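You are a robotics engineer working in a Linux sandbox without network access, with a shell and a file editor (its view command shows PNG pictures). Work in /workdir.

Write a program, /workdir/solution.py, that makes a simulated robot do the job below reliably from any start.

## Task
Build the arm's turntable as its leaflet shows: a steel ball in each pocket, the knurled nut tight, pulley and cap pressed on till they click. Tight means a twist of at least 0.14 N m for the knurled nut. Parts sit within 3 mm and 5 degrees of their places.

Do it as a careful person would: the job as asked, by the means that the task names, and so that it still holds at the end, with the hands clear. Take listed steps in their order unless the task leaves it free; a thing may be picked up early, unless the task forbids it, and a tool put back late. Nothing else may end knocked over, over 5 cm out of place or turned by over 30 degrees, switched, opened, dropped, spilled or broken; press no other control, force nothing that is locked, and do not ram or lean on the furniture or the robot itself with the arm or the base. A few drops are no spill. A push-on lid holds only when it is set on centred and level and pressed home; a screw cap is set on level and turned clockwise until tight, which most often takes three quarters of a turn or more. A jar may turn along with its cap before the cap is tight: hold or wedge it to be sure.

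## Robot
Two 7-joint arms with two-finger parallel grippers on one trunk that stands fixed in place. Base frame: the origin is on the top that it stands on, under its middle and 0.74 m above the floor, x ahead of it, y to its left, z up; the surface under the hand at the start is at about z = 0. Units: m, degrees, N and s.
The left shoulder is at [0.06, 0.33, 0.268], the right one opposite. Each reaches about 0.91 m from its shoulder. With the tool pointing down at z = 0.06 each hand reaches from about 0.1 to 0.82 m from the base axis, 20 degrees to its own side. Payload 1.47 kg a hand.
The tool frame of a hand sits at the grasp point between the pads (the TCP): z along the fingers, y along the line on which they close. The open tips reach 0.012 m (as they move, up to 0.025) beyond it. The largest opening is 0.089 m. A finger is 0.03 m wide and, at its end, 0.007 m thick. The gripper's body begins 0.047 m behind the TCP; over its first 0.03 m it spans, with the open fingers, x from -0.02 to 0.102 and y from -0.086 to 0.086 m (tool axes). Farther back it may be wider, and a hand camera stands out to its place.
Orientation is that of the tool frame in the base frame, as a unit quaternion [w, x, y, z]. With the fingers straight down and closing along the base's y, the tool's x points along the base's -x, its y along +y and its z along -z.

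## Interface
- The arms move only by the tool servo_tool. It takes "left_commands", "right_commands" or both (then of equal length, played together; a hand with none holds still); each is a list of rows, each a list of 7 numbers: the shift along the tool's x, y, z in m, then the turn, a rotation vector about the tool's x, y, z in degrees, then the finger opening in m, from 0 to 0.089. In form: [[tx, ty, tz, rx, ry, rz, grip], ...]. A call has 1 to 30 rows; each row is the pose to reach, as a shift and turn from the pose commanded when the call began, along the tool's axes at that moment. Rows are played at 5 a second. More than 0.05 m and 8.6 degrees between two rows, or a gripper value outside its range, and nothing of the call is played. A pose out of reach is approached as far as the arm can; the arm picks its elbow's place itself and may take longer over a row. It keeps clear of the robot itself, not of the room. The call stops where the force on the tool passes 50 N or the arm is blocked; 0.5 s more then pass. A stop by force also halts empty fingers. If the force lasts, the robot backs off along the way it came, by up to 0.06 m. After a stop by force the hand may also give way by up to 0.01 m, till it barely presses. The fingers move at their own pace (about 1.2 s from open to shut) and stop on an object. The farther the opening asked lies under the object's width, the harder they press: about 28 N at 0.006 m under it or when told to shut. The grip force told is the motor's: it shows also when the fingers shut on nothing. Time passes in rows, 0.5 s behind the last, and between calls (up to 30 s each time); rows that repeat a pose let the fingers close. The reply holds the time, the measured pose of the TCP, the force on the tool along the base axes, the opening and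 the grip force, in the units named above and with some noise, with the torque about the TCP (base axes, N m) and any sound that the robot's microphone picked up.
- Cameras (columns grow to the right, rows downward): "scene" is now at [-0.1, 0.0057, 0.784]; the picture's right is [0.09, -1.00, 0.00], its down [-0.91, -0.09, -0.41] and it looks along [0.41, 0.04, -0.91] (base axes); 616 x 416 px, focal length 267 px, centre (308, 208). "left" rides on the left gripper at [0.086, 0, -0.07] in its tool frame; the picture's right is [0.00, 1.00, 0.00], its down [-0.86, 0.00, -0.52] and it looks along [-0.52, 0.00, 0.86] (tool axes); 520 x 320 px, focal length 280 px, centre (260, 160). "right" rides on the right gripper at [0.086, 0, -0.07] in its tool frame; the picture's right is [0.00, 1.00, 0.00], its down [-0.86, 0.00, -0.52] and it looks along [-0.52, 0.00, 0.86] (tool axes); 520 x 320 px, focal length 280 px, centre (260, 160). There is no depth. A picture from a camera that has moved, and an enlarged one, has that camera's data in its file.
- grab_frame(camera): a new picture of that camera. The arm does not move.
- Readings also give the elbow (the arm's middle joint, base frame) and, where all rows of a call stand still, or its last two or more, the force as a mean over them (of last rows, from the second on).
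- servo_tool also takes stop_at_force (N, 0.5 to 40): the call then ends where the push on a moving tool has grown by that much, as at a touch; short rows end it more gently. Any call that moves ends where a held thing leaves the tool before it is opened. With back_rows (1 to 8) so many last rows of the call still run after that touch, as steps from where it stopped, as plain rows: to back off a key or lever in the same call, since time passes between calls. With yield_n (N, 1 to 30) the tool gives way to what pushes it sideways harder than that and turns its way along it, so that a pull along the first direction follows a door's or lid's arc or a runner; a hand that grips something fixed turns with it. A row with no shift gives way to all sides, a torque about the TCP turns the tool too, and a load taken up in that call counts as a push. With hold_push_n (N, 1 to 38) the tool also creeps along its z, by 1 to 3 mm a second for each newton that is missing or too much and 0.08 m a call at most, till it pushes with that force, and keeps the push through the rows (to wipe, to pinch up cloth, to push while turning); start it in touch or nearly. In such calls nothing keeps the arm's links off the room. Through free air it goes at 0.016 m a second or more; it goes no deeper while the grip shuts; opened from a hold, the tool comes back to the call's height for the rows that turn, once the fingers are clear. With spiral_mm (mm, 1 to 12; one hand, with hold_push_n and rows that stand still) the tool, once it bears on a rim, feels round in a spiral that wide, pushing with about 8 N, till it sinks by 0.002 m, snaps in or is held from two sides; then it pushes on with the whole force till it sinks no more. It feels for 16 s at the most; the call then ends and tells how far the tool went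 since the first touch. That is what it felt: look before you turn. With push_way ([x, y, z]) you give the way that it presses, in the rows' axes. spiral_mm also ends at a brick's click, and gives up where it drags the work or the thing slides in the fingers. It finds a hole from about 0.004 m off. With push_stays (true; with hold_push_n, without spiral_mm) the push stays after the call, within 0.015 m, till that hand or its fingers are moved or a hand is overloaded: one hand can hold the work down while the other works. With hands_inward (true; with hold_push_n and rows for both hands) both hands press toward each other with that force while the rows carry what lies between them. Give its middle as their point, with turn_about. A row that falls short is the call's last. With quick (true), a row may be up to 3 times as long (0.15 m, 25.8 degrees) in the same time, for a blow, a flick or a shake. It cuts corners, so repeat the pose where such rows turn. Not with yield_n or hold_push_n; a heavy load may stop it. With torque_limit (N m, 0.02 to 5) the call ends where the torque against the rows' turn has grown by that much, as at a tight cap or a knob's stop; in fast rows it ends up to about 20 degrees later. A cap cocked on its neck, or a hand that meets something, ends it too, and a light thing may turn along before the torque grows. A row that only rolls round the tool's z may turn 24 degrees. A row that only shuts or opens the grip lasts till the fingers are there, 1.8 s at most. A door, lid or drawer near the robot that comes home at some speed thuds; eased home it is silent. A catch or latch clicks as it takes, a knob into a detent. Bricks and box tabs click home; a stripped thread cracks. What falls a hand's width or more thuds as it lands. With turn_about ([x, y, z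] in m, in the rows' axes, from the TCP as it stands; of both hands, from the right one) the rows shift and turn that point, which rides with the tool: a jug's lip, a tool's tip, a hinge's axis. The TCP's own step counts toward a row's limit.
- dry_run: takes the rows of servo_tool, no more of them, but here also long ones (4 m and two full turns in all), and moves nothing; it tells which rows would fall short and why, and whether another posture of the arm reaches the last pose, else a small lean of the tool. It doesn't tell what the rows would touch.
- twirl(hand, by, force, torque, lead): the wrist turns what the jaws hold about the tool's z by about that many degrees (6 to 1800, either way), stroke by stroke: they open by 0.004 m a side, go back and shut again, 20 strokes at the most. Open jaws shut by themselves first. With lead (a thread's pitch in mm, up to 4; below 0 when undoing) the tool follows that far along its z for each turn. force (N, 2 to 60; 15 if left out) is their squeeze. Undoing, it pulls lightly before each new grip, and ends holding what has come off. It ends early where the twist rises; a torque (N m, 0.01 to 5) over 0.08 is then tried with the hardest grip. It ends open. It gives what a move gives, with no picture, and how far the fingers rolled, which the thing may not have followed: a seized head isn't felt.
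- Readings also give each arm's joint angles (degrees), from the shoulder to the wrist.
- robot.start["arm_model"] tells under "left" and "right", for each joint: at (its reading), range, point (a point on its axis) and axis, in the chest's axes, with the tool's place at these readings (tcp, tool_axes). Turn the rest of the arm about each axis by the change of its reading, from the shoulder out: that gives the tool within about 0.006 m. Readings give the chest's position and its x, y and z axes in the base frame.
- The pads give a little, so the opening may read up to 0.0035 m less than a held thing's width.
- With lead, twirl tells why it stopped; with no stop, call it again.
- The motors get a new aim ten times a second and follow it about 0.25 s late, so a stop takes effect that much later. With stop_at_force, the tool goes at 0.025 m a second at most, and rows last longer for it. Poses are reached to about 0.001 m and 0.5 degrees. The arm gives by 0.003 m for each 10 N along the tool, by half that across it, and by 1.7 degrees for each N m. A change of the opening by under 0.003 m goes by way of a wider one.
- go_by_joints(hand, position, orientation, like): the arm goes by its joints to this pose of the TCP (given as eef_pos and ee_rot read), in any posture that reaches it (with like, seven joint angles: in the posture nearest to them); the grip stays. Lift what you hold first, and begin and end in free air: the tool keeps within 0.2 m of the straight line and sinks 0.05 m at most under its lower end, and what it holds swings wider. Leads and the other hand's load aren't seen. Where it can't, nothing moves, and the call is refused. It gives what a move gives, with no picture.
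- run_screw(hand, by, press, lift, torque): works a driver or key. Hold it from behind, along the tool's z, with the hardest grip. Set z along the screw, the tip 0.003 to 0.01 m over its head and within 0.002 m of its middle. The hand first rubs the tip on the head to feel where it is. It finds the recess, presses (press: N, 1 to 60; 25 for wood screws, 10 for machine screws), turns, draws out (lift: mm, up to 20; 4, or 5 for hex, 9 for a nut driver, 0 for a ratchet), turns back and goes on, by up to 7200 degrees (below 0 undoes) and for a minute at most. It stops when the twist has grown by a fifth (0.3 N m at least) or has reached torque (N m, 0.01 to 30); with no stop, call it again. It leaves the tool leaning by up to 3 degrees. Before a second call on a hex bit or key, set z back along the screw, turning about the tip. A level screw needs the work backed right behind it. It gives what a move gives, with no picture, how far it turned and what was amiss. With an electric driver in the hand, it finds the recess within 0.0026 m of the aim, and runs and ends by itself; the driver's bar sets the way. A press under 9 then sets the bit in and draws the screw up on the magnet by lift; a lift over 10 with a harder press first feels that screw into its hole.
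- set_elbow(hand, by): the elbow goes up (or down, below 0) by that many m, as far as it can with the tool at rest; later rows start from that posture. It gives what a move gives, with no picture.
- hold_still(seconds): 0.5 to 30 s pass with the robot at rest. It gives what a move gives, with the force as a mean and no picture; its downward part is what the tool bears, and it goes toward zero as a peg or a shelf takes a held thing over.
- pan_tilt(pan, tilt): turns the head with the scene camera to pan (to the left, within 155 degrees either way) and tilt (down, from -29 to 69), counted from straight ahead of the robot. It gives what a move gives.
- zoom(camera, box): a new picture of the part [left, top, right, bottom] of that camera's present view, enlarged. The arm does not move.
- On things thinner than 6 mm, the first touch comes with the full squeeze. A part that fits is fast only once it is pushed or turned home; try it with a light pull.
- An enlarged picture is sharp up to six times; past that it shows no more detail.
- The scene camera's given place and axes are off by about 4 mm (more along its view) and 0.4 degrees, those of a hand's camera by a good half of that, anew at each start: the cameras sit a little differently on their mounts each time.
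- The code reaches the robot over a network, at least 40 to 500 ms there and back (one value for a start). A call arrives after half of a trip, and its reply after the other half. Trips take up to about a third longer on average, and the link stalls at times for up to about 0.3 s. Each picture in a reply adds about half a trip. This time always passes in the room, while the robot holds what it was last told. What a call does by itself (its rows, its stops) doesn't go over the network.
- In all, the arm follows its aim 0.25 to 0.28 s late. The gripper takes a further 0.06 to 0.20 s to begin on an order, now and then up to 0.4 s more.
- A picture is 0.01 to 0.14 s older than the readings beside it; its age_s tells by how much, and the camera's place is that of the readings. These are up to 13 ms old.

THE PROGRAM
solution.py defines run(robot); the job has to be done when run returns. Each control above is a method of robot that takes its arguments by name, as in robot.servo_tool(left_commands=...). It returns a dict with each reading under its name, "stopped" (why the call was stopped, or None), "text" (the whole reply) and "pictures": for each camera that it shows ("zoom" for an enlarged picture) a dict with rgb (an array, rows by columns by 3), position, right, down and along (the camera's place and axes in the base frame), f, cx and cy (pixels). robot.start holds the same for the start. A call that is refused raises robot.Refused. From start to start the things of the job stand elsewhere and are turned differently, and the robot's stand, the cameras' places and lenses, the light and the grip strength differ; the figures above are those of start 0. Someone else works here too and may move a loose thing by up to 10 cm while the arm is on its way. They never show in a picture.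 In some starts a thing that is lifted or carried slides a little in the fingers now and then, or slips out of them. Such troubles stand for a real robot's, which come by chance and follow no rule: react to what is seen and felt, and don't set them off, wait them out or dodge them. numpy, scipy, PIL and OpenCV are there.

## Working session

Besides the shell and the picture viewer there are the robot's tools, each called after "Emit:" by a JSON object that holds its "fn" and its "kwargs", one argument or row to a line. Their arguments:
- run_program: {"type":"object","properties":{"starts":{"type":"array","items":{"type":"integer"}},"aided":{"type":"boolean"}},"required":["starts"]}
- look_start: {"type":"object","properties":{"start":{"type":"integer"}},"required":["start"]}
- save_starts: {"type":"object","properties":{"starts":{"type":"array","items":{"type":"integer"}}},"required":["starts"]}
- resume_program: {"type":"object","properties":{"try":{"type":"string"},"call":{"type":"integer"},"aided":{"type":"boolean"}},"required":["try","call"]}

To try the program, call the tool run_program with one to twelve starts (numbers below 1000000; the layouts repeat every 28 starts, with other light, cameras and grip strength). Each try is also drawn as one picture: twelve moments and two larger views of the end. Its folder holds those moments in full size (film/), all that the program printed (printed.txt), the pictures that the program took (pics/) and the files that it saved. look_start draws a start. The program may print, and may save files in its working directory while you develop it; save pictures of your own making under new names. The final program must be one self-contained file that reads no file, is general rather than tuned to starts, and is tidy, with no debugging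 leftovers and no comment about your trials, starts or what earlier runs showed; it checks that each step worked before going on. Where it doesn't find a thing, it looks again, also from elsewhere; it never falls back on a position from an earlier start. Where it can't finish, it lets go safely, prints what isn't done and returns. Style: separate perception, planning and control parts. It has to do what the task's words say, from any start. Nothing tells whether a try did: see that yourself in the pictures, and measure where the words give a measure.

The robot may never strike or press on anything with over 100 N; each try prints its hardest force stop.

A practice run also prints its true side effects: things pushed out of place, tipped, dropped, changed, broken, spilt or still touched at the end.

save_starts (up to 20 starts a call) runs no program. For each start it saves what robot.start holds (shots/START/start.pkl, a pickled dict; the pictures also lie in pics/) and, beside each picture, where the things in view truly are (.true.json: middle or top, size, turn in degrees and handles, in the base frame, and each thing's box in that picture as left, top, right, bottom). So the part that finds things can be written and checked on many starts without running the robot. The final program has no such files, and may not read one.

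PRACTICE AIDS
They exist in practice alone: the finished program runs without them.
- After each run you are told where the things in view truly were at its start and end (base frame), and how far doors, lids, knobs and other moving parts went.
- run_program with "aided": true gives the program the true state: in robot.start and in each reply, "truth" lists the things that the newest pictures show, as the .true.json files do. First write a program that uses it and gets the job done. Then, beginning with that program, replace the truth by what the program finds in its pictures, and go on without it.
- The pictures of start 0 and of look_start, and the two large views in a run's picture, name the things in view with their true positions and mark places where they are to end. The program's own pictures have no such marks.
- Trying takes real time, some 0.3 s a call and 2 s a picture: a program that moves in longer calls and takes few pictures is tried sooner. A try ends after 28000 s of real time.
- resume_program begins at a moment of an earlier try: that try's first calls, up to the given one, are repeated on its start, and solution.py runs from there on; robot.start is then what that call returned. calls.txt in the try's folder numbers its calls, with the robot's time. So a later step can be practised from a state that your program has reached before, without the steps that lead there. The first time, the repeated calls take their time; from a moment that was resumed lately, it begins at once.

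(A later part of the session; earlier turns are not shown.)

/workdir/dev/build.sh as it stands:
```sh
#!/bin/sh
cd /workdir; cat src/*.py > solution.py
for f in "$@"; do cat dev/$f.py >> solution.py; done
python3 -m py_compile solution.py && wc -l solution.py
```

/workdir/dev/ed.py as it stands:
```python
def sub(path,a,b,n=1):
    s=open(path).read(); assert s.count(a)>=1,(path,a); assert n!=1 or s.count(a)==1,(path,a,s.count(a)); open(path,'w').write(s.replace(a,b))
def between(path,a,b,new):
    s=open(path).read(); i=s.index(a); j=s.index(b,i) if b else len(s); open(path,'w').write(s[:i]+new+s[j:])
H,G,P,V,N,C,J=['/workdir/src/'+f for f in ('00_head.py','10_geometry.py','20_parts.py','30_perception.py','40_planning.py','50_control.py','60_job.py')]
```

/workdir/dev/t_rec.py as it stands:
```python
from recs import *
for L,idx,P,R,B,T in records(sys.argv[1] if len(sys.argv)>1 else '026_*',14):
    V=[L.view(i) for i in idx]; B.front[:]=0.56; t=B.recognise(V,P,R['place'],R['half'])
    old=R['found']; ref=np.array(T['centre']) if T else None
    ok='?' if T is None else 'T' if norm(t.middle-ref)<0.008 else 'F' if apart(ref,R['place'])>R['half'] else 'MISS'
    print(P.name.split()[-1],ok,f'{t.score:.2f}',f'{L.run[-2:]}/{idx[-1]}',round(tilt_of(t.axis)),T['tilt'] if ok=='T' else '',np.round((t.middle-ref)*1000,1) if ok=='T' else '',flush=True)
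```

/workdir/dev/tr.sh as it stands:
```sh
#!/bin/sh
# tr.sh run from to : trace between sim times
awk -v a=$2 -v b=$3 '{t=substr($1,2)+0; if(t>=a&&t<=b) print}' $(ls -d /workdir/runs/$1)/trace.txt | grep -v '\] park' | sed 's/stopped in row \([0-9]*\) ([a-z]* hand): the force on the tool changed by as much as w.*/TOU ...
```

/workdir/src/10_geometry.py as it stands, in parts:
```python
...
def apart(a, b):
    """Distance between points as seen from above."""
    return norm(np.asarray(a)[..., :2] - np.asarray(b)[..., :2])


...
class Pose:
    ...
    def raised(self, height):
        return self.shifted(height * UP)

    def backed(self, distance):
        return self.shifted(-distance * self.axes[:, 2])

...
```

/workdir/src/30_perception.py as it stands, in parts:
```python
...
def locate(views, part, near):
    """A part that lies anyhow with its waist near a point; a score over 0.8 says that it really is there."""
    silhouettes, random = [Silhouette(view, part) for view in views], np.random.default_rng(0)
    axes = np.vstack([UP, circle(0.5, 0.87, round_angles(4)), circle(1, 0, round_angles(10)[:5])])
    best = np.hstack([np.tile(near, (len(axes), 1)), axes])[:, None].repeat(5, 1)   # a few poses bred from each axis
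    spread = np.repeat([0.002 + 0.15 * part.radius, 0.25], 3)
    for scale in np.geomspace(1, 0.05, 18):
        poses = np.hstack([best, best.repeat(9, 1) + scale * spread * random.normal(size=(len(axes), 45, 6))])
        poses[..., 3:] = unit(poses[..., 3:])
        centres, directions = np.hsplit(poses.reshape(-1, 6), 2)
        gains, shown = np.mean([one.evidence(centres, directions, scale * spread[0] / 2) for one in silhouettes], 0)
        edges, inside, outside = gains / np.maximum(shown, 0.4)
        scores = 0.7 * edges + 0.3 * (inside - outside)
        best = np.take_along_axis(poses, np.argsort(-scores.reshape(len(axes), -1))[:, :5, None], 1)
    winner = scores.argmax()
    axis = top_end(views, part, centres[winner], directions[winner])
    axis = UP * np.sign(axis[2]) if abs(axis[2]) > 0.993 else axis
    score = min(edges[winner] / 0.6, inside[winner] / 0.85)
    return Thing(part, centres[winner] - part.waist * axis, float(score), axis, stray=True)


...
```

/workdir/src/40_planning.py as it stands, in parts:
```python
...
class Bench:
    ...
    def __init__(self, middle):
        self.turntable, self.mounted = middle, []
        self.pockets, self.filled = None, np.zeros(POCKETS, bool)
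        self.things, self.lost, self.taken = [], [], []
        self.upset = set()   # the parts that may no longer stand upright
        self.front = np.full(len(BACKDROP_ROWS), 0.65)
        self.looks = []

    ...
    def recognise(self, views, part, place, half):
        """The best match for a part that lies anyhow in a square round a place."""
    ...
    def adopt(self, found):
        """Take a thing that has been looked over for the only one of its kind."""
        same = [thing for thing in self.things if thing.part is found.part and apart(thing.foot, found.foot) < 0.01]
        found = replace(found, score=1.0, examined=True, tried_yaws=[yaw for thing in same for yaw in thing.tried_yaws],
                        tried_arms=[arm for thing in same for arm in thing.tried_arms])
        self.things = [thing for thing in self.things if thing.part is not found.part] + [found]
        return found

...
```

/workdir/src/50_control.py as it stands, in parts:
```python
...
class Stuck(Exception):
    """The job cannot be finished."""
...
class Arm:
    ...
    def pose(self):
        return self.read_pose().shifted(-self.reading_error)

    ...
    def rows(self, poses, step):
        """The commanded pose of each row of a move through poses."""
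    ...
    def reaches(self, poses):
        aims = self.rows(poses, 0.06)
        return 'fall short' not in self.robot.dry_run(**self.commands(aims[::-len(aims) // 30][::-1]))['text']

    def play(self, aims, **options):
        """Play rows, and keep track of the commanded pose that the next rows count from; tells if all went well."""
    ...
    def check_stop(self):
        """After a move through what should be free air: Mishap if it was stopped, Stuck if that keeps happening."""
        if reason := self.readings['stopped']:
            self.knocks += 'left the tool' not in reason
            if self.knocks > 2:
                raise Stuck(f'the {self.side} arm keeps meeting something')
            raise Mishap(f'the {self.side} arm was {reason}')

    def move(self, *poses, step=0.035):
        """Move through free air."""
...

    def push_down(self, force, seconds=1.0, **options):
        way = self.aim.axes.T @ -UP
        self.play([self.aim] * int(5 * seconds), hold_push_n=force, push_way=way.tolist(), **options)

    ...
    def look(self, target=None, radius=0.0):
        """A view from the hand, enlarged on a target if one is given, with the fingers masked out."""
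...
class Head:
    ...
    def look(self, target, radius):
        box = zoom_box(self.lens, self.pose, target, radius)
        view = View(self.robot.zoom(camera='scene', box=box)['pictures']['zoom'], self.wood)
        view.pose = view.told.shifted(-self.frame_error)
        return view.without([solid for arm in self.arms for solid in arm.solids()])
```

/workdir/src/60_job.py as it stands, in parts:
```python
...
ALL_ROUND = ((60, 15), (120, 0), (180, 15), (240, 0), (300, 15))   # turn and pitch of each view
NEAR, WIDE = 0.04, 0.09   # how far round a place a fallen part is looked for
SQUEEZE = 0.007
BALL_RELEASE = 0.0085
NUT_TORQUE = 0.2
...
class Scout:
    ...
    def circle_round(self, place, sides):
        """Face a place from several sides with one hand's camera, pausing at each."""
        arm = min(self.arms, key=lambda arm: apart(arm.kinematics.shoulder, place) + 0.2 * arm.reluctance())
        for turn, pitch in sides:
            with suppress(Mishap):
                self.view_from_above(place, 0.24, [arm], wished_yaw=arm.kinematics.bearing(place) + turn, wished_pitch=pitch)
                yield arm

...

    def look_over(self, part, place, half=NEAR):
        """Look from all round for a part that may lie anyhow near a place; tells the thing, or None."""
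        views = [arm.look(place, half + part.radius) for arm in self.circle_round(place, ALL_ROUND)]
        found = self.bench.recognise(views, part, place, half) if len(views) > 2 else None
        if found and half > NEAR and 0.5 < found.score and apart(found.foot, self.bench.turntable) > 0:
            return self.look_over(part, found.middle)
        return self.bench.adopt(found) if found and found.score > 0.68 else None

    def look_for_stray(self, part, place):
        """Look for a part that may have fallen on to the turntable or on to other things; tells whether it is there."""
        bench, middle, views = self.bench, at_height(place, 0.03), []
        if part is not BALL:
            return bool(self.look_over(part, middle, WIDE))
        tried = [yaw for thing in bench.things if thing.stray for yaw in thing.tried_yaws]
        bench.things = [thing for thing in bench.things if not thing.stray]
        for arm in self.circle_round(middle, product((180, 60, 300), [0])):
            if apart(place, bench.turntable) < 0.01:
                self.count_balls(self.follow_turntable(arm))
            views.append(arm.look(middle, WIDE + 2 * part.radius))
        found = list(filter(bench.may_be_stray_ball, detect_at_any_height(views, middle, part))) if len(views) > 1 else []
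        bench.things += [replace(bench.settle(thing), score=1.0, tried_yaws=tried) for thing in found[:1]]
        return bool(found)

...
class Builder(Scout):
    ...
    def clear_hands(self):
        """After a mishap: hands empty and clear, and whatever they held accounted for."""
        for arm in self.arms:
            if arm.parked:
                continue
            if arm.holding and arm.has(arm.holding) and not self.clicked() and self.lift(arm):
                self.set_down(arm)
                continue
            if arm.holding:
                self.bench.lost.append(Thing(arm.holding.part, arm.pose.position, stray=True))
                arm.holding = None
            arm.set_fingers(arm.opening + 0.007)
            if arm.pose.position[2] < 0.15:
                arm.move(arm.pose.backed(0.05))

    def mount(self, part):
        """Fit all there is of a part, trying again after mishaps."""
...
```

```bash
cd /workdir; pkill -f t_rec.py; cat > dev/e_cap.py <<'EOF'
from ed import *
sub(V,'a score over 0.8 says that it really is there','only a high score says that it really is there')
between(J,'    def look_over(self','    def look_for_stray(','''    def look_over(self, part, place, half=NEAR):
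        """Look from all round for a part that may lie anyhow near a place; tells the thing, or None."""
        if self.bench.misses.count(part) >= MOST_MISSES:
            raise Stuck(f'the {part.name} cannot be made out anywhere')
        views = [arm.look(place, half + part.radius) for arm in self.circle_round(place, ALL_ROUND)]
        found = self.bench.recognise(views, part, place, half) if len(views) > 2 else None
        if found and half > NEAR and found.score > 0.65 and apart(found.foot, self.bench.turntable) > 0:
            return self.look_over(part, found.middle)
        if found and found.score > 0.82:
            return self.bench.adopt(found)
        self.bench.misses.append(part)
        return None

''')
sub(J,'SQUEEZE = 0.007\n','MOST_MISSES = 14          # so many times a part is looked for from all round in vain\nSQUEEZE = 0.007\n')
sub(N,'self.things, self.lost, self.taken = [], [], []','self.things, self.lost, self.taken, self.misses = [], [], [], []')
sub(J,'''                arm.move(arm.pose.backed(0.05))

    def mount''','''                arm.retreat(0.05)

    def mount''')
sub(C,'''    def push_down(''','''    def retreat(self, distance):
        """Draw the hand back along its fingers, or else upward, as far as the arm can."""
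        behind = self.pose.backed(distance)
        self.play(self.rows([behind if self.reaches([behind]) else self.pose.raised(distance)], 0.02))
        self.check_stop()

    def push_down(''')
EOF
cd dev && python3 e_cap.py && cd .. && cat dev/trace.py && dev/build.sh trace
```

```text
# ======== dev tracer (not part of the final program)
import pickle as _pk, time as _time, traceback as _tb, builtins as _bi, zlib as _zl
_LOG=open('trace.txt','w',buffering=1); _PICS=[]; _FITS=[]; _S=dict(t=0,n=0,truth=[],calls=0)
_NAMES={'base':'turntable base','bearing':'sealed bearing','spacer':'nylon spacer','washer':'brass washer','pulley':'toothed pulley'}
def _r(a,k=1000,n=1): return np.round(np.asarray(a,float)*k,n).tolist()
def _w(*a): _bi.print(f"[{_S['t']:.0f}s c{_S['calls']}]",*a,file=_LOG)
def print(*a): _w('PRINT',*a); _bi.print(f"[{_S['t']:.0f}]",*a)
def _truth(part,foot):
    T=[t for t in _S['truth'] if t['name']==_NAMES.get(part.name,part.name)]
    if not T: return ''
    t=min(T,key=lambda t:apart(t['centre'],foot))
    return f"err{_r(foot-at_height(t['centre'],t['foot_top_z'][0]))} z{t['foot_top_z'][0]} tilt{t['tilt']}"
class _Robot:
    def __init__(s,r): s._r=r; s.start=r.start; s.Refused=r.Refused
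    def __getattr__(s,name):
        def f(**kw):
            _S['calls']+=1
            try: r=getattr(s._r,name)(**kw)
            except s.Refused as e: _w('REFUSED',name,e,kw if name=='go_by_joints' else '',_S.get('q')); raise
            _S['t']=r.get('t',_S['t'])
            if r.get('pictures') and name in('zoom','grab_frame'):
                p=dict(list(r['pictures'].values())[0]); p['shape']=p['rgb'].shape; p['rgb']=cv2.imencode('.png',np.ascontiguousarray(p['rgb'],np.uint8))[1].tobytes()
                _S['truth']=r.get('truth',[]); _PICS.append(dict(cam=kw['camera'],pic=p,truth=_S['truth'],t=_S['t'])); _w('  pic',len(_PICS)-1,kw)
            elif name=='dry_run':
                if 'fall short' in r['text']: _w('  dry',r['text'][:260].replace('\n',' '))
            else:
                h=kw.get('hand') or ('left' if 'left_commands' in kw else 'right'); rows=kw.get(h+'_commands',[])
                w,x,y,z=r[h+'_ee_rot']; yp=yaw_and_pitch(Rotation.from_quat([x,y,z,w]).as_matrix())
                _S['q']={k:r[k+'_joint angles'] for k in('left','right')}
                known=('t:','left_','right_','chest','head','left joints allow','right joints allow')
                extra=' '.join(l for l in r['text'].split('\n') if not l.startswith(known))
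                _w(' ',name[:5],h[0],len(rows),{k:v for k,v in kw.items() if not k.endswith('commands') and k not in('position','orientation','like','hand','push_way')} or '',_r(r[h+'_eef_pos']),_r(yp,1,0),'F',r[h+'_ft_force'],'o',_r(r[h+'_opening']),r[h+'_gripper_force'],extra[:300])
            return r
        return f
_fit=fit
def fit(view,part,pose,reach):
    p,s=_fit(view,part,pose,reach)
    if _S.get('quiet'): return p,s
    _w('  fit',part.name,'at',_r(p.position),'shift',_r(pose.local(p.position))[:2],'support',round(s,2),_truth(part,p.position))
    _FITS.append(dict(pic=len(_PICS)-1,part=part.name,pose=(p.position,p.axes),guess=pose.position,reach=reach,view=(view.pose.position,view.pose.axes),support=s,wood=_S.get('wood'),clear=np.packbits(view.clear>0.5)))
    return p,s
def _quiet(name,show):
    g=globals()[name]
    def f(*a):
        _S['quiet']=1
        try: r=g(*a)
        finally: _S['quiet']=0
        show(r,*a); return r
    globals()[name]=f
def _mark(views,**k):
    for p,v in zip(_PICS[-len(views):],views): p.update(view=(v.pose.position,v.pose.axes),wood=_S.get('wood'),clear=np.packbits(v.clear>0.5),**k)
_quiet('fit_at_any_distance',lambda r,v,P,p:(_w('  fit*',_r(r[0].position),round(r[1],2)),_mark([v])))
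_quiet('height_on_spindle',lambda r,V,P,c:_w('  on spindle',r,_truth(P,c)))
_quiet('detect_at_any_height',lambda r,V,c,P:_w('  stray',[(_r(t.foot,n=0),round(t.score,2)) for t in r if P is not BALL or t.foot[2]>0.019][:4],_truth(P,r[0].foot if r else c)))
_rec=Bench.recognise
def _rc(s,V,P,place,half):
    _mark(V); r=_rec(s,V,P,place,half); T=[t for p in _PICS[-len(V):] for t in p['truth'] if t['name']==_NAMES.get(P.name,P.name)]
    _PICS[-1]['rec']=dict(n=len(V),part=P.name,place=place,half=half,turntable=s.turntable,mounted=[q.name for q in s.mounted],found=r and (r.foot,r.axis,r.score))
    _w('  RECOGNISE',P.name,len(V),'pics to',len(_PICS)-1,half,r and (_r(r.middle,n=0),'tilt',round(tilt_of(r.axis)),'score',round(r.score,2),'stray' if r.stray else ''),'TRUE',T and (_r(T[0]['centre'],n=0),T[0]['tilt'])); return r
Bench.recognise=_rc
_look=Arm.look
def _lk(s,*a):
    v=_look(s,*a); _mark([v]); _PICS[-1]['wood']=s.wood; return v
Arm.look=_lk
_cm=colour_maps
def colour_maps(rgb,wood): _S['wood']=wood; return _cm(rgb,wood)
_detect=detect
def detect(view,centre,half,parts,**k):
    F=_detect(view,centre,half,parts,**k); _w('  detect',[(t.part.name.split()[-1],*_r(t.foot[:2],n=0),round(t.score,2)) for t in F])
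    _PICS[-1].update(view=(view.pose.position,view.pose.axes),wood=_S.get('wood'),centre=centre,half=half,clear=np.packbits(view.clear>0.5)); return F
_cal=calibrate
def calibrate(v,f):
    e,foot,m=_cal(v,f); _w('  calibrate',_r(e.position),_r(np.degrees(to_rotvec(e.axes)),1,2),_r(foot),round(m,2),_truth(BASE,foot)); return e,foot,m
_tri=triangulate
def triangulate(p,s,g):
    f=_tri(p,s,g); _w('  triangulate',_r(f),_truth(p,f)); return f
def _wrap(cls,name,after=None):
    g=getattr(cls,name)
    def f(s,*a,**k):
        if not after: _w(name,*[getattr(x,'side',None) or getattr(getattr(x,'part',x),'name','') for x in a])
        r=g(s,*a,**k)
        if after: _w('  '+name,after(s,r,*a))
        return r
    setattr(cls,name,f)
for _n in 'calibrate survey look_round look_for_stray look_over grasp set_down fit_ball bring_over_spindle clear_hands put_right seat_part check_balls'.split():
    if hasattr(Builder,_n): _wrap(Builder,_n)
_wrap(Builder,'plan_grasp',lambda s,c,arm,t:(arm.side,_r(t.foot),c and (int(c.yaw),round(float(c.grip.pitch)),round(tilt_of(c.grip.lean)),_r(c.grip.middle),round(float(c.cost),2),round(float(c.crowding),2))))
_wrap(Builder,'inspect_grip',lambda s,g,arm:(g and _r(g.middle),'was',_r(arm.holding.middle)))
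_wrap(Builder,'count_balls',lambda s,g,v:(round(float(np.degrees(s.bench.pockets[0])),1),''.join(('?' if not k else 'o' if f else '.') for f,k in zip(s.bench.filled,g))))
_run=run
def run(robot):
    t0=_time.time()
    try: _run(_Robot(robot))
    except Exception: _w(_tb.format_exc()); _bi.print(_tb.format_exc()[-700:])
    finally: import resource; _w('real',_time.time()-t0,'cpu',_time.process_time(),'MB',resource.getrusage(0).ru_maxrss/1e3); _pk.dump(dict(pics=_PICS,fits=_FITS),open('log.pkl','wb'))
2135 solution.py
```

Emit:
{"fn": "run_program", "kwargs": {
  "starts": [57,58,60,62,63,65,66,67],
  "aided": true
}}

```text
start 57: the program ran to its end; ended at 1168 s after 465 calls; force stops 0; side effects: none; picture: runs/027_start57/film.png
truly, at the start (base frame, m): turntable base middle [0.336, 0.039, 0.046], turned 167.0 degrees; ball cage middle [0.266, 0.234, 0.009], turned 164.0 degrees; steel ball middle [0.448, -0.222, 0.01], turned -39.0 degrees; steel ball middle [0.51, -0.154, 0.01], turned -83.0 degrees; steel ball middle [0.432, -0.128, 0.01], turned 25.0 degrees; platter middle [0.554, 0.224, 0.014], turned 157.0 degrees; sealed bearing middle [0.417, -0.303, 0.005], turned 49.0 degrees; brass washer middle [0.317, -0.219, 0.006], turned -85.0 degrees; toothed pulley middle [0.483, 0.013, 0.007], turned -174.0 degrees; knurled nut middle [0.394, -0.383, 0.011], turned -33.0 degrees; encoder cap middle [0.437, -0.173, 0.007], turned 100.0 degrees; turntable leaflet middle [0.635, -0.12, 0.133], turned -90.0 degrees; thumb nut middle [0.448, 0.355, 0.007], turned -90.0 degrees; blue fuse middle [0.366, 0.355, 0.019], turned -90.0 degrees; red fuse middle [0.308, 0.355, 0.019], turned -90.0 degrees; yellow fuse middle [0.25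, 0.355, 0.019], turned -90.0 degrees
truly, at the end (base frame, m): turntable base middle [0.335, 0.039, 0.046], turned 167.0 degrees; ball cage middle [0.335, 0.039, 0.025], turned 121.0 degrees; steel ball middle [0.331, -0.014, 0.025], turned -62.0 degrees; steel ball middle [0.361, -0.008, 0.025], turned -44.0 degrees; steel ball middle [0.287, 0.059, 0.025], turned -58.0 degrees; steel ball middle [0.34, 0.089, 0.025], turned 54.0 degrees; platter middle [0.335, 0.039, 0.049], turned -175.0 degrees; sealed bearing middle [0.335, 0.039, 0.062], turned 80.0 degrees; toothed pulley middle [0.335, 0.039, 0.05], turned -144.0 degrees; knurled nut middle [0.335, 0.039, 0.096], turned -163.0 degrees; encoder cap middle [0.335, 0.039, 0.106], turned 166.0 degrees; terminal block middle [0.32, 0.42, 0.011], turned -90.0 degrees; terminal block middle [0.392, 0.42, 0.011], turned -90.0 degrees; red fuse middle [0.308, 0.355, 0.019], turned -90.0 degrees; yellow fuse middle [0.25, 0.355, 0.019], turned -90.0 degrees; blue fuse middle [0.366, 0.355, 0.019], turned -90.0 degrees
[1042] encoder cap: the fingers did not close on it
[1081] encoder cap: it was not where it had been seen
[1160] The turntable is built.

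start 58: the program ran to its end; ended at 966 s after 416 calls; force stops 0; side effects: none; picture: runs/027_start58/film.png
truly, at the start (base frame, m): turntable base middle [0.323, -0.02, 0.046], turned -90.0 degrees; ball cage middle [0.215, 0.196, 0.009], turned 155.0 degrees; steel ball middle [0.339, 0.112, 0.01], turned 130.0 degrees; steel ball middle [0.325, -0.175, 0.014], turned 103.0 degrees; steel ball middle [0.266, -0.2, 0.014], turned -179.0 degrees; steel ball middle [0.432, -0.178, 0.01], turned -68.0 degrees; steel ball middle [0.404, -0.342, 0.01], turned 11.0 degrees; steel ball middle [0.451, -0.321, 0.01], turned -137.0 degrees; steel ball middle [0.404, 0.164, 0.01], turned 164.0 degrees; platter middle [0.569, 0.227, 0.014], turned -4.0 degrees; sealed bearing middle [0.483, -0.08, 0.005], turned -144.0 degrees; brass washer middle [0.379, -0.193, 0.006], turned -93.0 degrees; toothed pulley middle [0.47, 0.106, 0.007], turned -90.0 degrees; knurled nut middle [0.482, -0.223, 0.011], turned -165.0 degrees; encoder cap middle [0.489, -0.172, 0.007], turned 170.0 degrees; blue fuse middle [0.366, 0.355, 0.019], turned -90.0 degrees
truly, at the end (base frame, m): turntable base middle [0.323, -0.02, 0.046], turned -90.0 degrees; ball cage middle [0.323, -0.02, 0.025], turned 154.0 degrees; steel ball middle [0.348, -0.066, 0.025], turned 129.0 degrees; steel ball middle [0.375, -0.009, 0.025], turned 174.0 degrees; steel ball middle [0.276, 0.001, 0.025], turned -58.0 degrees; steel ball middle [0.315, -0.071, 0.025], turned 116.0 degrees; steel ball middle [0.371, -0.042, 0.025], turned 136.0 degrees; platter middle [0.323, -0.02, 0.049], turned -66.0 degrees; sealed bearing middle [0.323, -0.02, 0.062], turned -86.0 degrees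; nylon spacer middle [0.323, -0.02, 0.074], turned 28.0 degrees; brass washer middle [0.322, -0.02, 0.082], turned -42.0 degrees; toothed pulley middle [0.323, -0.02, 0.05], turned -59.0 degrees; knurled nut middle [0.323, -0.02, 0.096], turned 43.0 degrees; encoder cap middle [0.323, -0.02, 0.106], turned -160.0 degrees; terminal block middle [0.32, 0.42, 0.011], turned -90.0 degrees; terminal block middle [0.392, 0.42, 0.011], turned -90.0 degrees
[960] The turntable is built.

start 60: the program ran to its end; ended at 1122 s after 470 calls; force stops 0; side effects: none; picture: runs/027_start60/film.png
truly, at the start (base frame, m): turntable base middle [0.18, 0.01, 0.046], turned 117.0 degrees; ball cage middle [0.166, 0.196, 0.009], turned -177.0 degrees; steel ball middle [0.474, -0.315, 0.01], turned -2.0 degrees; steel ball middle [0.149, -0.123, 0.01], turned 3.0 degrees; steel ball middle [0.352, -0.358, 0.01], turned -30.0 degrees; steel ball middle [0.48, -0.179, 0.01], turned -85.0 degrees; steel ball middle [0.373, 0.025, 0.01], turned 146.0 degrees; steel ball middle [0.449, -0.05, 0.01], turned 14.0 degrees; steel ball middle [0.281, -0.321, 0.01], turned 159.0 degrees; steel ball middle [0.305, -0.082, 0.01], turned -57.0 degrees; steel ball middle [0.35, -0.1, 0.01], turned -87.0 degrees; steel ball middle [0.236, -0.305, 0.01], turned -127.0 degrees; platter middle [0.509, 0.232, 0.014], turned -1.0 degrees; sealed bearing middle [0.324, 0.056, 0.005], turned -5.0 degrees; nylon spacer middle [0.438, -0.228, 0.007], turned -14.0 degrees; brass washer middle [0.36, -0.204, 0.007], turned -115.0 degrees
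truly, at the end (base frame, m): turntable base middle [0.18, 0.01, 0.046], turned 117.0 degrees; ball cage middle [0.18, 0.01, 0.025], turned 166.0 degrees; steel ball middle [0.214, -0.03, 0.025], turned 2.0 degrees; steel ball middle [0.133, -0.01, 0.025], turned 0.0 degrees; steel ball middle [0.176, 0.062, 0.025], turned -139.0 degrees; steel ball middle [0.147, 0.05, 0.025], turned -92.0 degrees; steel ball middle [0.229, 0.029, 0.025], turned -27.0 degrees; steel ball middle [0.185, -0.042, 0.025], turned -73.0 degrees; platter middle [0.181, 0.011, 0.049], turned 12.0 degrees; sealed bearing middle [0.18, 0.01, 0.062], turned -36.0 degrees; nylon spacer middle [0.18, 0.01, 0.074], turned 29.0 degrees; brass washer middle [0.18, 0.01, 0.082], turned -113.0 degrees; toothed pulley middle [0.181, 0.011, 0.05], turned -9.0 degrees; knurled nut middle [0.18, 0.01, 0.096], turned 100.0 degrees; encoder cap middle [0.18, 0.01, 0.106], turned -87.0 degrees; terminal block middle [0.32, 0.42, 0.011], turned -90.0 degrees
[690] spacer: its outline does not show where it should
[838] knurled nut: the left arm refused: it found no way there; nothing moved
[1116] The turntable is built.

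start 62: the program ran to its end; ended at 1038 s after 487 calls; force stops 0; side effects: none; picture: runs/027_start62/film.png
truly, at the start (base frame, m): turntable base middle [0.261, -0.035, 0.046], turned -83.0 degrees; ball cage middle [0.294, 0.225, 0.009], turned 179.0 degrees; steel ball middle [0.462, -0.019, 0.01], turned -153.0 degrees; steel ball middle [0.139, -0.168, 0.01], turned -140.0 degrees; steel ball middle [0.14, -0.085, 0.01], turned -58.0 degrees; steel ball middle [0.415, 0.013, 0.01], turned 105.0 degrees; steel ball middle [0.403, -0.3, 0.01], turned -14.0 degrees; steel ball middle [0.418, -0.037, 0.01], turned -83.0 degrees; steel ball middle [0.124, 0.002, 0.01], turned -18.0 degrees; steel ball middle [0.497, -0.284, 0.01], turned 30.0 degrees; steel ball middle [0.375, -0.08, 0.01], turned 18.0 degrees; steel ball middle [0.309, 0.1, 0.01], turned 87.0 degrees; platter middle [0.472, 0.219, 0.014], turned -73.0 degrees; sealed bearing middle [0.32, -0.318, 0.005], turned 127.0 degrees; nylon spacer middle [0.066, -0.174, 0.007], turned -17.0 degrees; brass washer middle [0.377, -0.188, 0.006], turned -85.0 degrees
truly, at the end (base frame, m): turntable base middle [0.261, -0.035, 0.046], turned -83.0 degrees; ball cage middle [0.261, -0.035, 0.025], turned 104.0 degrees; steel ball middle [0.314, -0.039, 0.025], turned 130.0 degrees; steel ball middle [0.209, -0.03, 0.025], turned 150.0 degrees; steel ball middle [0.218, -0.063, 0.025], turned -75.0 degrees; steel ball middle [0.249, 0.015, 0.025], turned -69.0 degrees; steel ball middle [0.275, -0.086, 0.025], turned 88.0 degrees; steel ball middle [0.301, -0.07, 0.025], turned 0.0 degrees; steel ball middle [0.242, -0.085, 0.025], turned 27.0 degrees; platter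 middle [0.261, -0.035, 0.049], turned -88.0 degrees; sealed bearing middle [0.261, -0.034, 0.062], turned -143.0 degrees; nylon spacer middle [0.261, -0.034, 0.074], turned -1.0 degrees; brass washer middle [0.261, -0.035, 0.082], turned -83.0 degrees; toothed pulley middle [0.261, -0.035, 0.05], turned -81.0 degrees; knurled nut middle [0.261, -0.035, 0.096], turned 71.0 degrees; encoder cap middle [0.261, -0.035, 0.106], turned -133.0 degrees
[194] steel ball: the fingers met something on the way down
[329] steel ball: the fingers met something on the way down
[687] spacer: it slid in the fingers
[741] washer: the fingers have no room round it
[1032] The turntable is built.

start 63: the program ran to its end; ended at 1238 s after 561 calls; force stops 0; side effects: none; picture: runs/027_start63/film.png
truly, at the start (base frame, m): turntable base middle [0.305, -0.024, 0.046], turned 11.0 degrees; ball cage middle [0.329, 0.221, 0.009], turned 39.0 degrees; steel ball middle [0.321, 0.089, 0.01], turned -80.0 degrees; steel ball middle [0.461, -0.217, 0.01], turned -158.0 degrees; steel ball middle [0.146, -0.048, 0.01], turned -42.0 degrees; steel ball middle [0.292, -0.195, 0.015], turned 72.0 degrees; steel ball middle [0.461, -0.067, 0.01], turned -9.0 degrees; steel ball middle [0.43, -0.126, 0.01], turned -82.0 degrees; steel ball middle [0.148, -0.116, 0.01], turned -48.0 degrees; platter middle [0.605, 0.219, 0.014], turned -50.0 degrees; sealed bearing middle [0.359, -0.331, 0.005], turned -150.0 degrees; nylon spacer middle [0.182, -0.35, 0.007], turned 114.0 degrees; brass washer middle [0.356, -0.171, 0.006], turned -113.0 degrees; toothed pulley middle [0.451, 0.005, 0.007], turned 12.0 degrees; knurled nut middle [0.447, -0.295, 0.011],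 turned 5.0 degrees; encoder cap middle [0.116, -0.256, 0.007], turned 180.0 degrees
truly, at the end (base frame, m): turntable base middle [0.305, -0.024, 0.046], turned 11.0 degrees; ball cage middle [0.304, -0.024, 0.025], turned -20.0 degrees; steel ball middle [0.276, 0.019, 0.025], turned -94.0 degrees; steel ball middle [0.307, 0.028, 0.025], turned 143.0 degrees; steel ball middle [0.257, -0.006, 0.025], turned 127.0 degrees; steel ball middle [0.256, -0.039, 0.025], turned 33.0 degrees; steel ball middle [0.333, -0.068, 0.025], turned -21.0 degrees; steel ball middle [0.303, -0.076, 0.025], turned -35.0 degrees; platter middle [0.305, -0.024, 0.049], turned -96.0 degrees; sealed bearing middle [0.305, -0.024, 0.062], turned 177.0 degrees; nylon spacer middle [0.305, -0.024, 0.074], turned 116.0 degrees; brass washer middle [0.305, -0.024, 0.082], turned -130.0 degrees; toothed pulley middle [0.305, -0.024, 0.05], turned -4.0 degrees; knurled nut middle [0.305, -0.024, 0.096], turned 167.0 degrees; encoder cap middle [0.305, -0.024, 0.106], turned -106.0 degrees; terminal block middle [0.32, 0.42, 0.011], turned -90.0 degrees
[635] bearing: it slid in the fingers
[791] washer: the right arm was stopped in row 1 (right hand): the held thing left the tool; the commanded pose is now the measured one
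[895] washer: it has tipped in the fingers
[940] washer: the right arm was stopped in row 10 (right hand): the held thing left the tool; the commanded pose is now the measured one
[1232] The turntable is built.

start 65: the program ran to its end; ended at 1037 s after 481 calls; force stops 0; side effects: none; picture: runs/027_start65/film.png
truly, at the start (base frame, m): turntable base middle [0.326, -0.032, 0.046], turned -92.0 degrees; ball cage middle [0.25, 0.171, 0.009], turned 171.0 degrees; steel ball middle [0.324, -0.167, 0.014], turned -54.0 degrees; steel ball middle [0.499, -0.004, 0.01], turned 20.0 degrees; steel ball middle [0.437, -0.145, 0.01], turned 73.0 degrees; steel ball middle [0.485, -0.168, 0.01], turned 74.0 degrees; platter middle [0.52, 0.242, 0.014], turned -11.0 degrees; sealed bearing middle [0.484, -0.318, 0.005], turned -140.0 degrees; nylon spacer middle [0.45, -0.062, 0.007], turned -163.0 degrees; brass washer middle [0.272, -0.174, 0.006], turned -90.0 degrees; toothed pulley middle [0.482, 0.069, 0.007], turned -8.0 degrees; knurled nut middle [0.379, -0.329, 0.011], turned -106.0 degrees; encoder cap middle [0.512, -0.105, 0.007], turned 18.0 degrees; blue fuse middle [0.366, 0.355, 0.019], turned -90.0 degrees; red fuse middle [0.308, 0.355, 0.019], turned -90.0 degrees; turntable leaflet middle [0.647, -0.099, 0.133], turned -90.0 degrees
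truly, at the end (base frame, m): turntable base middle [0.326, -0.032, 0.046], turned -92.0 degrees; ball cage middle [0.326, -0.031, 0.025], turned 178.0 degrees; steel ball middle [0.344, 0.017, 0.025], turned -51.0 degrees; steel ball middle [0.341, -0.082, 0.025], turned 9.0 degrees; platter middle [0.327, -0.031, 0.049], turned -6.0 degrees; sealed bearing middle [0.326, -0.032, 0.062], turned -94.0 degrees; nylon spacer middle [0.327, -0.032, 0.074], turned -178.0 degrees; brass washer middle [0.326, -0.032, 0.082], turned -81.0 degrees; toothed pulley middle [0.327, -0.031, 0.05], turned -38.0 degrees; knurled nut middle [0.326, -0.032, 0.096], turned 108.0 degrees; encoder cap middle [0.327, -0.032, 0.107], turned 33.0 degrees; terminal block middle [0.32, 0.42, 0.011], turned -90.0 degrees; terminal block middle [0.392, 0.42, 0.011], turned -90.0 degrees; red fuse middle [0.308, 0.355, 0.019], turned -90.0 degrees; yellow fuse middle [0.25, 0.355, 0.019], turned -90.0 degrees; blue fuse middle [0.366, 0.355, 0.019], turned -90.0 degrees
[94] ball cage: the right arm was stopped in row 6 (right hand): the held thing left the tool; the commanded pose is now the measured one
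[746] washer: the right arm was stopped in row 15 (right hand): the held thing left the tool; the commanded pose is now the measured one
[1030] The turntable is built.

start 66: the program ran to its end; ended at 1028 s after 490 calls; force stops 0; side effects: none; picture: runs/027_start66/film.png
truly, at the start (base frame, m): turntable base middle [0.314, -0.408, 0.046], turned -90.0 degrees; ball cage middle [0.236, -0.185, 0.009], turned -136.0 degrees; steel ball middle [0.436, -0.641, 0.01], turned -24.0 degrees; steel ball middle [0.097, -0.527, 0.01], turned 137.0 degrees; steel ball middle [0.478, -0.445, 0.01], turned -17.0 degrees; steel ball middle [0.115, -0.691, 0.01], turned 33.0 degrees; steel ball middle [0.277, -0.742, 0.01], turned -124.0 degrees; steel ball middle [0.501, -0.535, 0.01], turned -171.0 degrees; steel ball middle [0.507, -0.602, 0.01], turned 152.0 degrees; steel ball middle [0.316, -0.563, 0.014], turned -21.0 degrees; steel ball middle [0.337, -0.726, 0.01], turned 167.0 degrees; platter middle [0.449, -0.183, 0.014], turned 133.0 degrees; sealed bearing middle [0.207, -0.363, 0.005], turned -166.0 degrees; brass washer middle [0.349, -0.612, 0.007], turned -89.0 degrees; toothed pulley middle [0.482, -0.365, 0.007], turned -42.0 degrees; knurled nut middle [0.427, -0.572, 0.011], turned 176.0 degrees
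truly, at the end (base frame, m): turntable base middle [0.314, -0.408, 0.046], turned -90.0 degrees; ball cage middle [0.315, -0.408, 0.025], turned 163.0 degrees; steel ball middle [0.345, -0.365, 0.025], turned -33.0 degrees; steel ball middle [0.364, -0.423, 0.025], turned -108.0 degrees; platter middle [0.314, -0.408, 0.049], turned 85.0 degrees; sealed bearing middle [0.315, -0.408, 0.062], turned 150.0 degrees; nylon spacer middle [0.315, -0.408, 0.074], turned -33.0 degrees; toothed pulley middle [0.314, -0.408, 0.05], turned -42.0 degrees; knurled nut middle [0.314, -0.408, 0.096], turned -45.0 degrees; encoder cap middle [0.314, -0.408, 0.106], turned -17.0 degrees; pleated filter middle [0.368, 0.555, 0.012], turned -90.0 degrees
[1024] The turntable is built.

start 67: the program ran to its end; ended at 1104 s after 510 calls; force stops 0; side effects: none; picture: runs/027_start67/film.png
truly, at the start (base frame, m): turntable base middle [0.363, -0.437, 0.046], turned -86.0 degrees; ball cage middle [0.135, -0.175, 0.009], turned -62.0 degrees; steel ball middle [0.256, -0.408, 0.01], turned 10.0 degrees; steel ball middle [0.453, -0.561, 0.01], turned -132.0 degrees; steel ball middle [0.119, -0.671, 0.01], turned -44.0 degrees; steel ball middle [0.153, -0.714, 0.01], turned -123.0 degrees; steel ball middle [0.424, -0.604, 0.01], turned -104.0 degrees; steel ball middle [0.382, -0.299, 0.01], turned 128.0 degrees; steel ball middle [0.218, -0.507, 0.01], turned 90.0 degrees; steel ball middle [0.262, -0.766, 0.01], turned -23.0 degrees; steel ball middle [0.491, -0.667, 0.01], turned 151.0 degrees; steel ball middle [0.13, -0.402, 0.01], turned 111.0 degrees; platter middle [0.469, -0.165, 0.014], turned -18.0 degrees; sealed bearing middle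 [0.541, -0.306, 0.005], turned 101.0 degrees; nylon spacer middle [0.338, -0.322, 0.007], turned 173.0 degrees; brass washer middle [0.292, -0.601, 0.01], turned -116.0 degrees
truly, at the end (base frame, m): turntable base middle [0.363, -0.437, 0.046], turned -86.0 degrees; ball cage middle [0.363, -0.437, 0.025], turned -125.0 degrees; steel ball middle [0.393, -0.395, 0.025], turned 180.0 degrees; steel ball middle [0.361, -0.385, 0.025], turned 109.0 degrees; steel ball middle [0.313, -0.454, 0.025], turned 148.0 degrees; steel ball middle [0.332, -0.395, 0.025], turned 127.0 degrees; platter middle [0.363, -0.437, 0.049], turned -103.0 degrees; sealed bearing middle [0.363, -0.437, 0.062], turned 72.0 degrees; nylon spacer middle [0.363, -0.437, 0.074], turned 158.0 degrees; brass washer middle [0.362, -0.437, 0.082], turned -86.0 degrees; toothed pulley middle [0.363, -0.437, 0.05], turned -167.0 degrees; knurled nut middle [0.363, -0.437, 0.096], turned -47.0 degrees; encoder cap middle [0.363, -0.437, 0.106], turned 139.0 degrees
[584] platter: it slid in the fingers
[856] knurled nut: it slid in the fingers
[1098] The turntable is built.
```

```bash
cd /workdir; for r in runs/027_*; do echo $r $(tail -1 $r/trace.txt) snaps $(grep -c "snap" $r/trace.txt) $(grep -o "twist at the wrist rose[^;]*" $r/trace.txt | wc -l); done; dev/tr.sh 027_start57 1020 1125 210 | grep -vE 'go_by|plan_grasp| pic '
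```

```text
runs/027_start57 [1168s c465] real 2200.2473661899567 cpu 158.165848945 MB 214.044 snaps 2 1
runs/027_start58 [966s c416] real 1862.6913921833038 cpu 144.29148803 MB 212.264 snaps 2 1
runs/027_start60 [1122s c470] real 2206.0566432476044 cpu 181.276554765 MB 212.312 snaps 2 1
runs/027_start62 [1038s c487] real 2037.9083607196808 cpu 193.787171748 MB 223.344 snaps 2 1
runs/027_start63 [1238s c561] real 2388.934494972229 cpu 197.746979324 MB 222.428 snaps 2 1
runs/027_start65 [1037s c481] real 2013.1987855434418 cpu 182.657378712 MB 226.56 snaps 2 1
runs/027_start66 [1028s c490] real 2122.533802509308 cpu 244.248684035 MB 227.544 snaps 2 1
runs/027_start67 [1104s c510] real 2199.561891555786 cpu 242.290891741 MB 229.92 snaps 2 1
[1021s c388]   twirl r 0 {'by': 720,'lead': 1.25,'torque': 0.2} [335.4,38.5,109.5] [-72,-0] F [1.4,-0.4,0.5] o 49.6 0 fingers rolled: 577 strokes: 6 stopped: the twist at the wrist rose to the torque asked for
[1023s c389]   servo r 1  [335.4,38.5,109.4] [-72,-0] F [-1.2,-0.1,1] o 40.9 0.1 
[1024s c390]   servo r 4  [335.1,38.6,157.8] [-72,-0] F [0.1,-0.6,-0.3] o 40.9 0.1 
[1024s c391]   fit knurled nut at [335.6,39.6,84.5] shift [0.3,0.3] support 1.17 err[0.6,0.6,-0.5] z0.085 tilt0
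[1024s c391] grasp right encoder cap
[1030s c393]   servo r 1  [436.6,-172.3,139.3] [-75,0] F [0.6,0.1,0] o 29.4 0 
[1030s c394]   detect [('cap',438,-172,1),('ring',376,-153,1),('ring',383,-232,0.94)]
[1030s c394]   fit encoder cap at [437.3,-171.8,0] shift [-0.2,-0.2] support 0.86 err[0.3,1.2,0] z0 tilt0
[1034s c396]   servo r 4  [436.7,-173.6,68.8] [-60,-0] F [0.1,-0.1,1.4] o 29.4 0 
[1034s c397]   fit encoder cap at [437.2,-172,0] shift [-0.1,-0.2] support 1.33 err[0.2,1,0] z0 tilt0
[1041s c399]   servo r 21 {'stop_at_force': 3} [437.3,-171.7,28.3] [-60,-0] F [-0.1,0.2,-0.3] o 29.4 0.1 
[1042s c400]   servo r 1  [437.5,-171.7,28.5] [-60,-0] F [0.2,0.5,0.5] o 12.9 0 
[1042s c400] PRINT encoder cap: the fingers did not close on it
[1042s c400] clear_hands
[1044s c401]   servo r 1  [437.4,-171.7,28.4] [-60,-0] F [0.4,0.6,0.8] o 19.3 0 
[1046s c403]   servo r 3  [438,-171,78.9] [-60,0] F [0.6,-0.2,0.8] o 19.3 0.1 
[1046s c403] look_over encoder cap 
[1048s c405]   servo r 3  [438.4,-172.3,133.6] [-60,0] F [-0.6,-0.4,-0.7] o 19.3 0 
[1065s c416]   RECOGNISE encoder cap 5 pics to 106 0.04 ([448,-207,48],'tilt',48,'score',0.1,'stray') TRUE ([475,-240,7],0)
[1065s c416] grasp left encoder cap
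[1081s c420]   servo l 1  [436.8,-171.4,139.3] [90,-0] F [0.2,-0.6,0.3] o 29.7 0 
[1081s c421]   detect [('ring',375,-152,1)]
[1081s c421]   fit encoder cap at [438,-172.2,0] shift [0.8,-0.2] support 0.03 err[-37,67.8,0] z0 tilt0
[1081s c421] PRINT encoder cap: it was not where it had been seen
[1081s c421] clear_hands
[1083s c422]   servo l 1  [436.8,-171.4,139.2] [90,-0] F [-0.6,0.6,-0.6] o 36.6 0 
[1085s c424]   servo l 3  [436.3,-171.2,188.3] [90,-0] F [-0.7,0.3,-0.7] o 36.6 0 
[1085s c424] look_round  
[1087s c426]   detect [('cap',474,-239,1),('ring',291,-194,0.99),('ring',291,-236,0.99),('ring',333,-236,0.98),('ring',375,-152,0.97),('ring',333,-152,0.97),('ring',332,-194,0.97),('ring',290,-152,0.97),('ring'
[1087s c426] look_over encoder cap 
[1107s c438]   RECOGNISE encoder cap 5 pics to 113 0.04 ([475,-239,7],'tilt',0,'score',1.17,'') TRUE ([475,-240,7],0)
[1107s c438] grasp right encoder cap
[1121s c440]   servo r 1  [475.2,-239.5,139.2] [-30,-0] F [0,0.3,-0.7] o 29.8 0.1 
[1121s c441]   detect [('cap',475,-238,1)]
[1121s c441]   fit encoder cap at [475,-238.7,0] shift [0,-0.6] support 0.87 err[-0,1.3,0] z0 tilt0
[1124s c442]   servo r 4  [474.6,-238.3,67.5] [-30,-0] F [-0.4,0.4,0.3] o 29.8 0 
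[1124s c443]   fit encoder cap at [474.7,-238.7,0] shift [-0.2,0.1] support 1.33 err[-0.3,1.3,0] z0 tilt0
```

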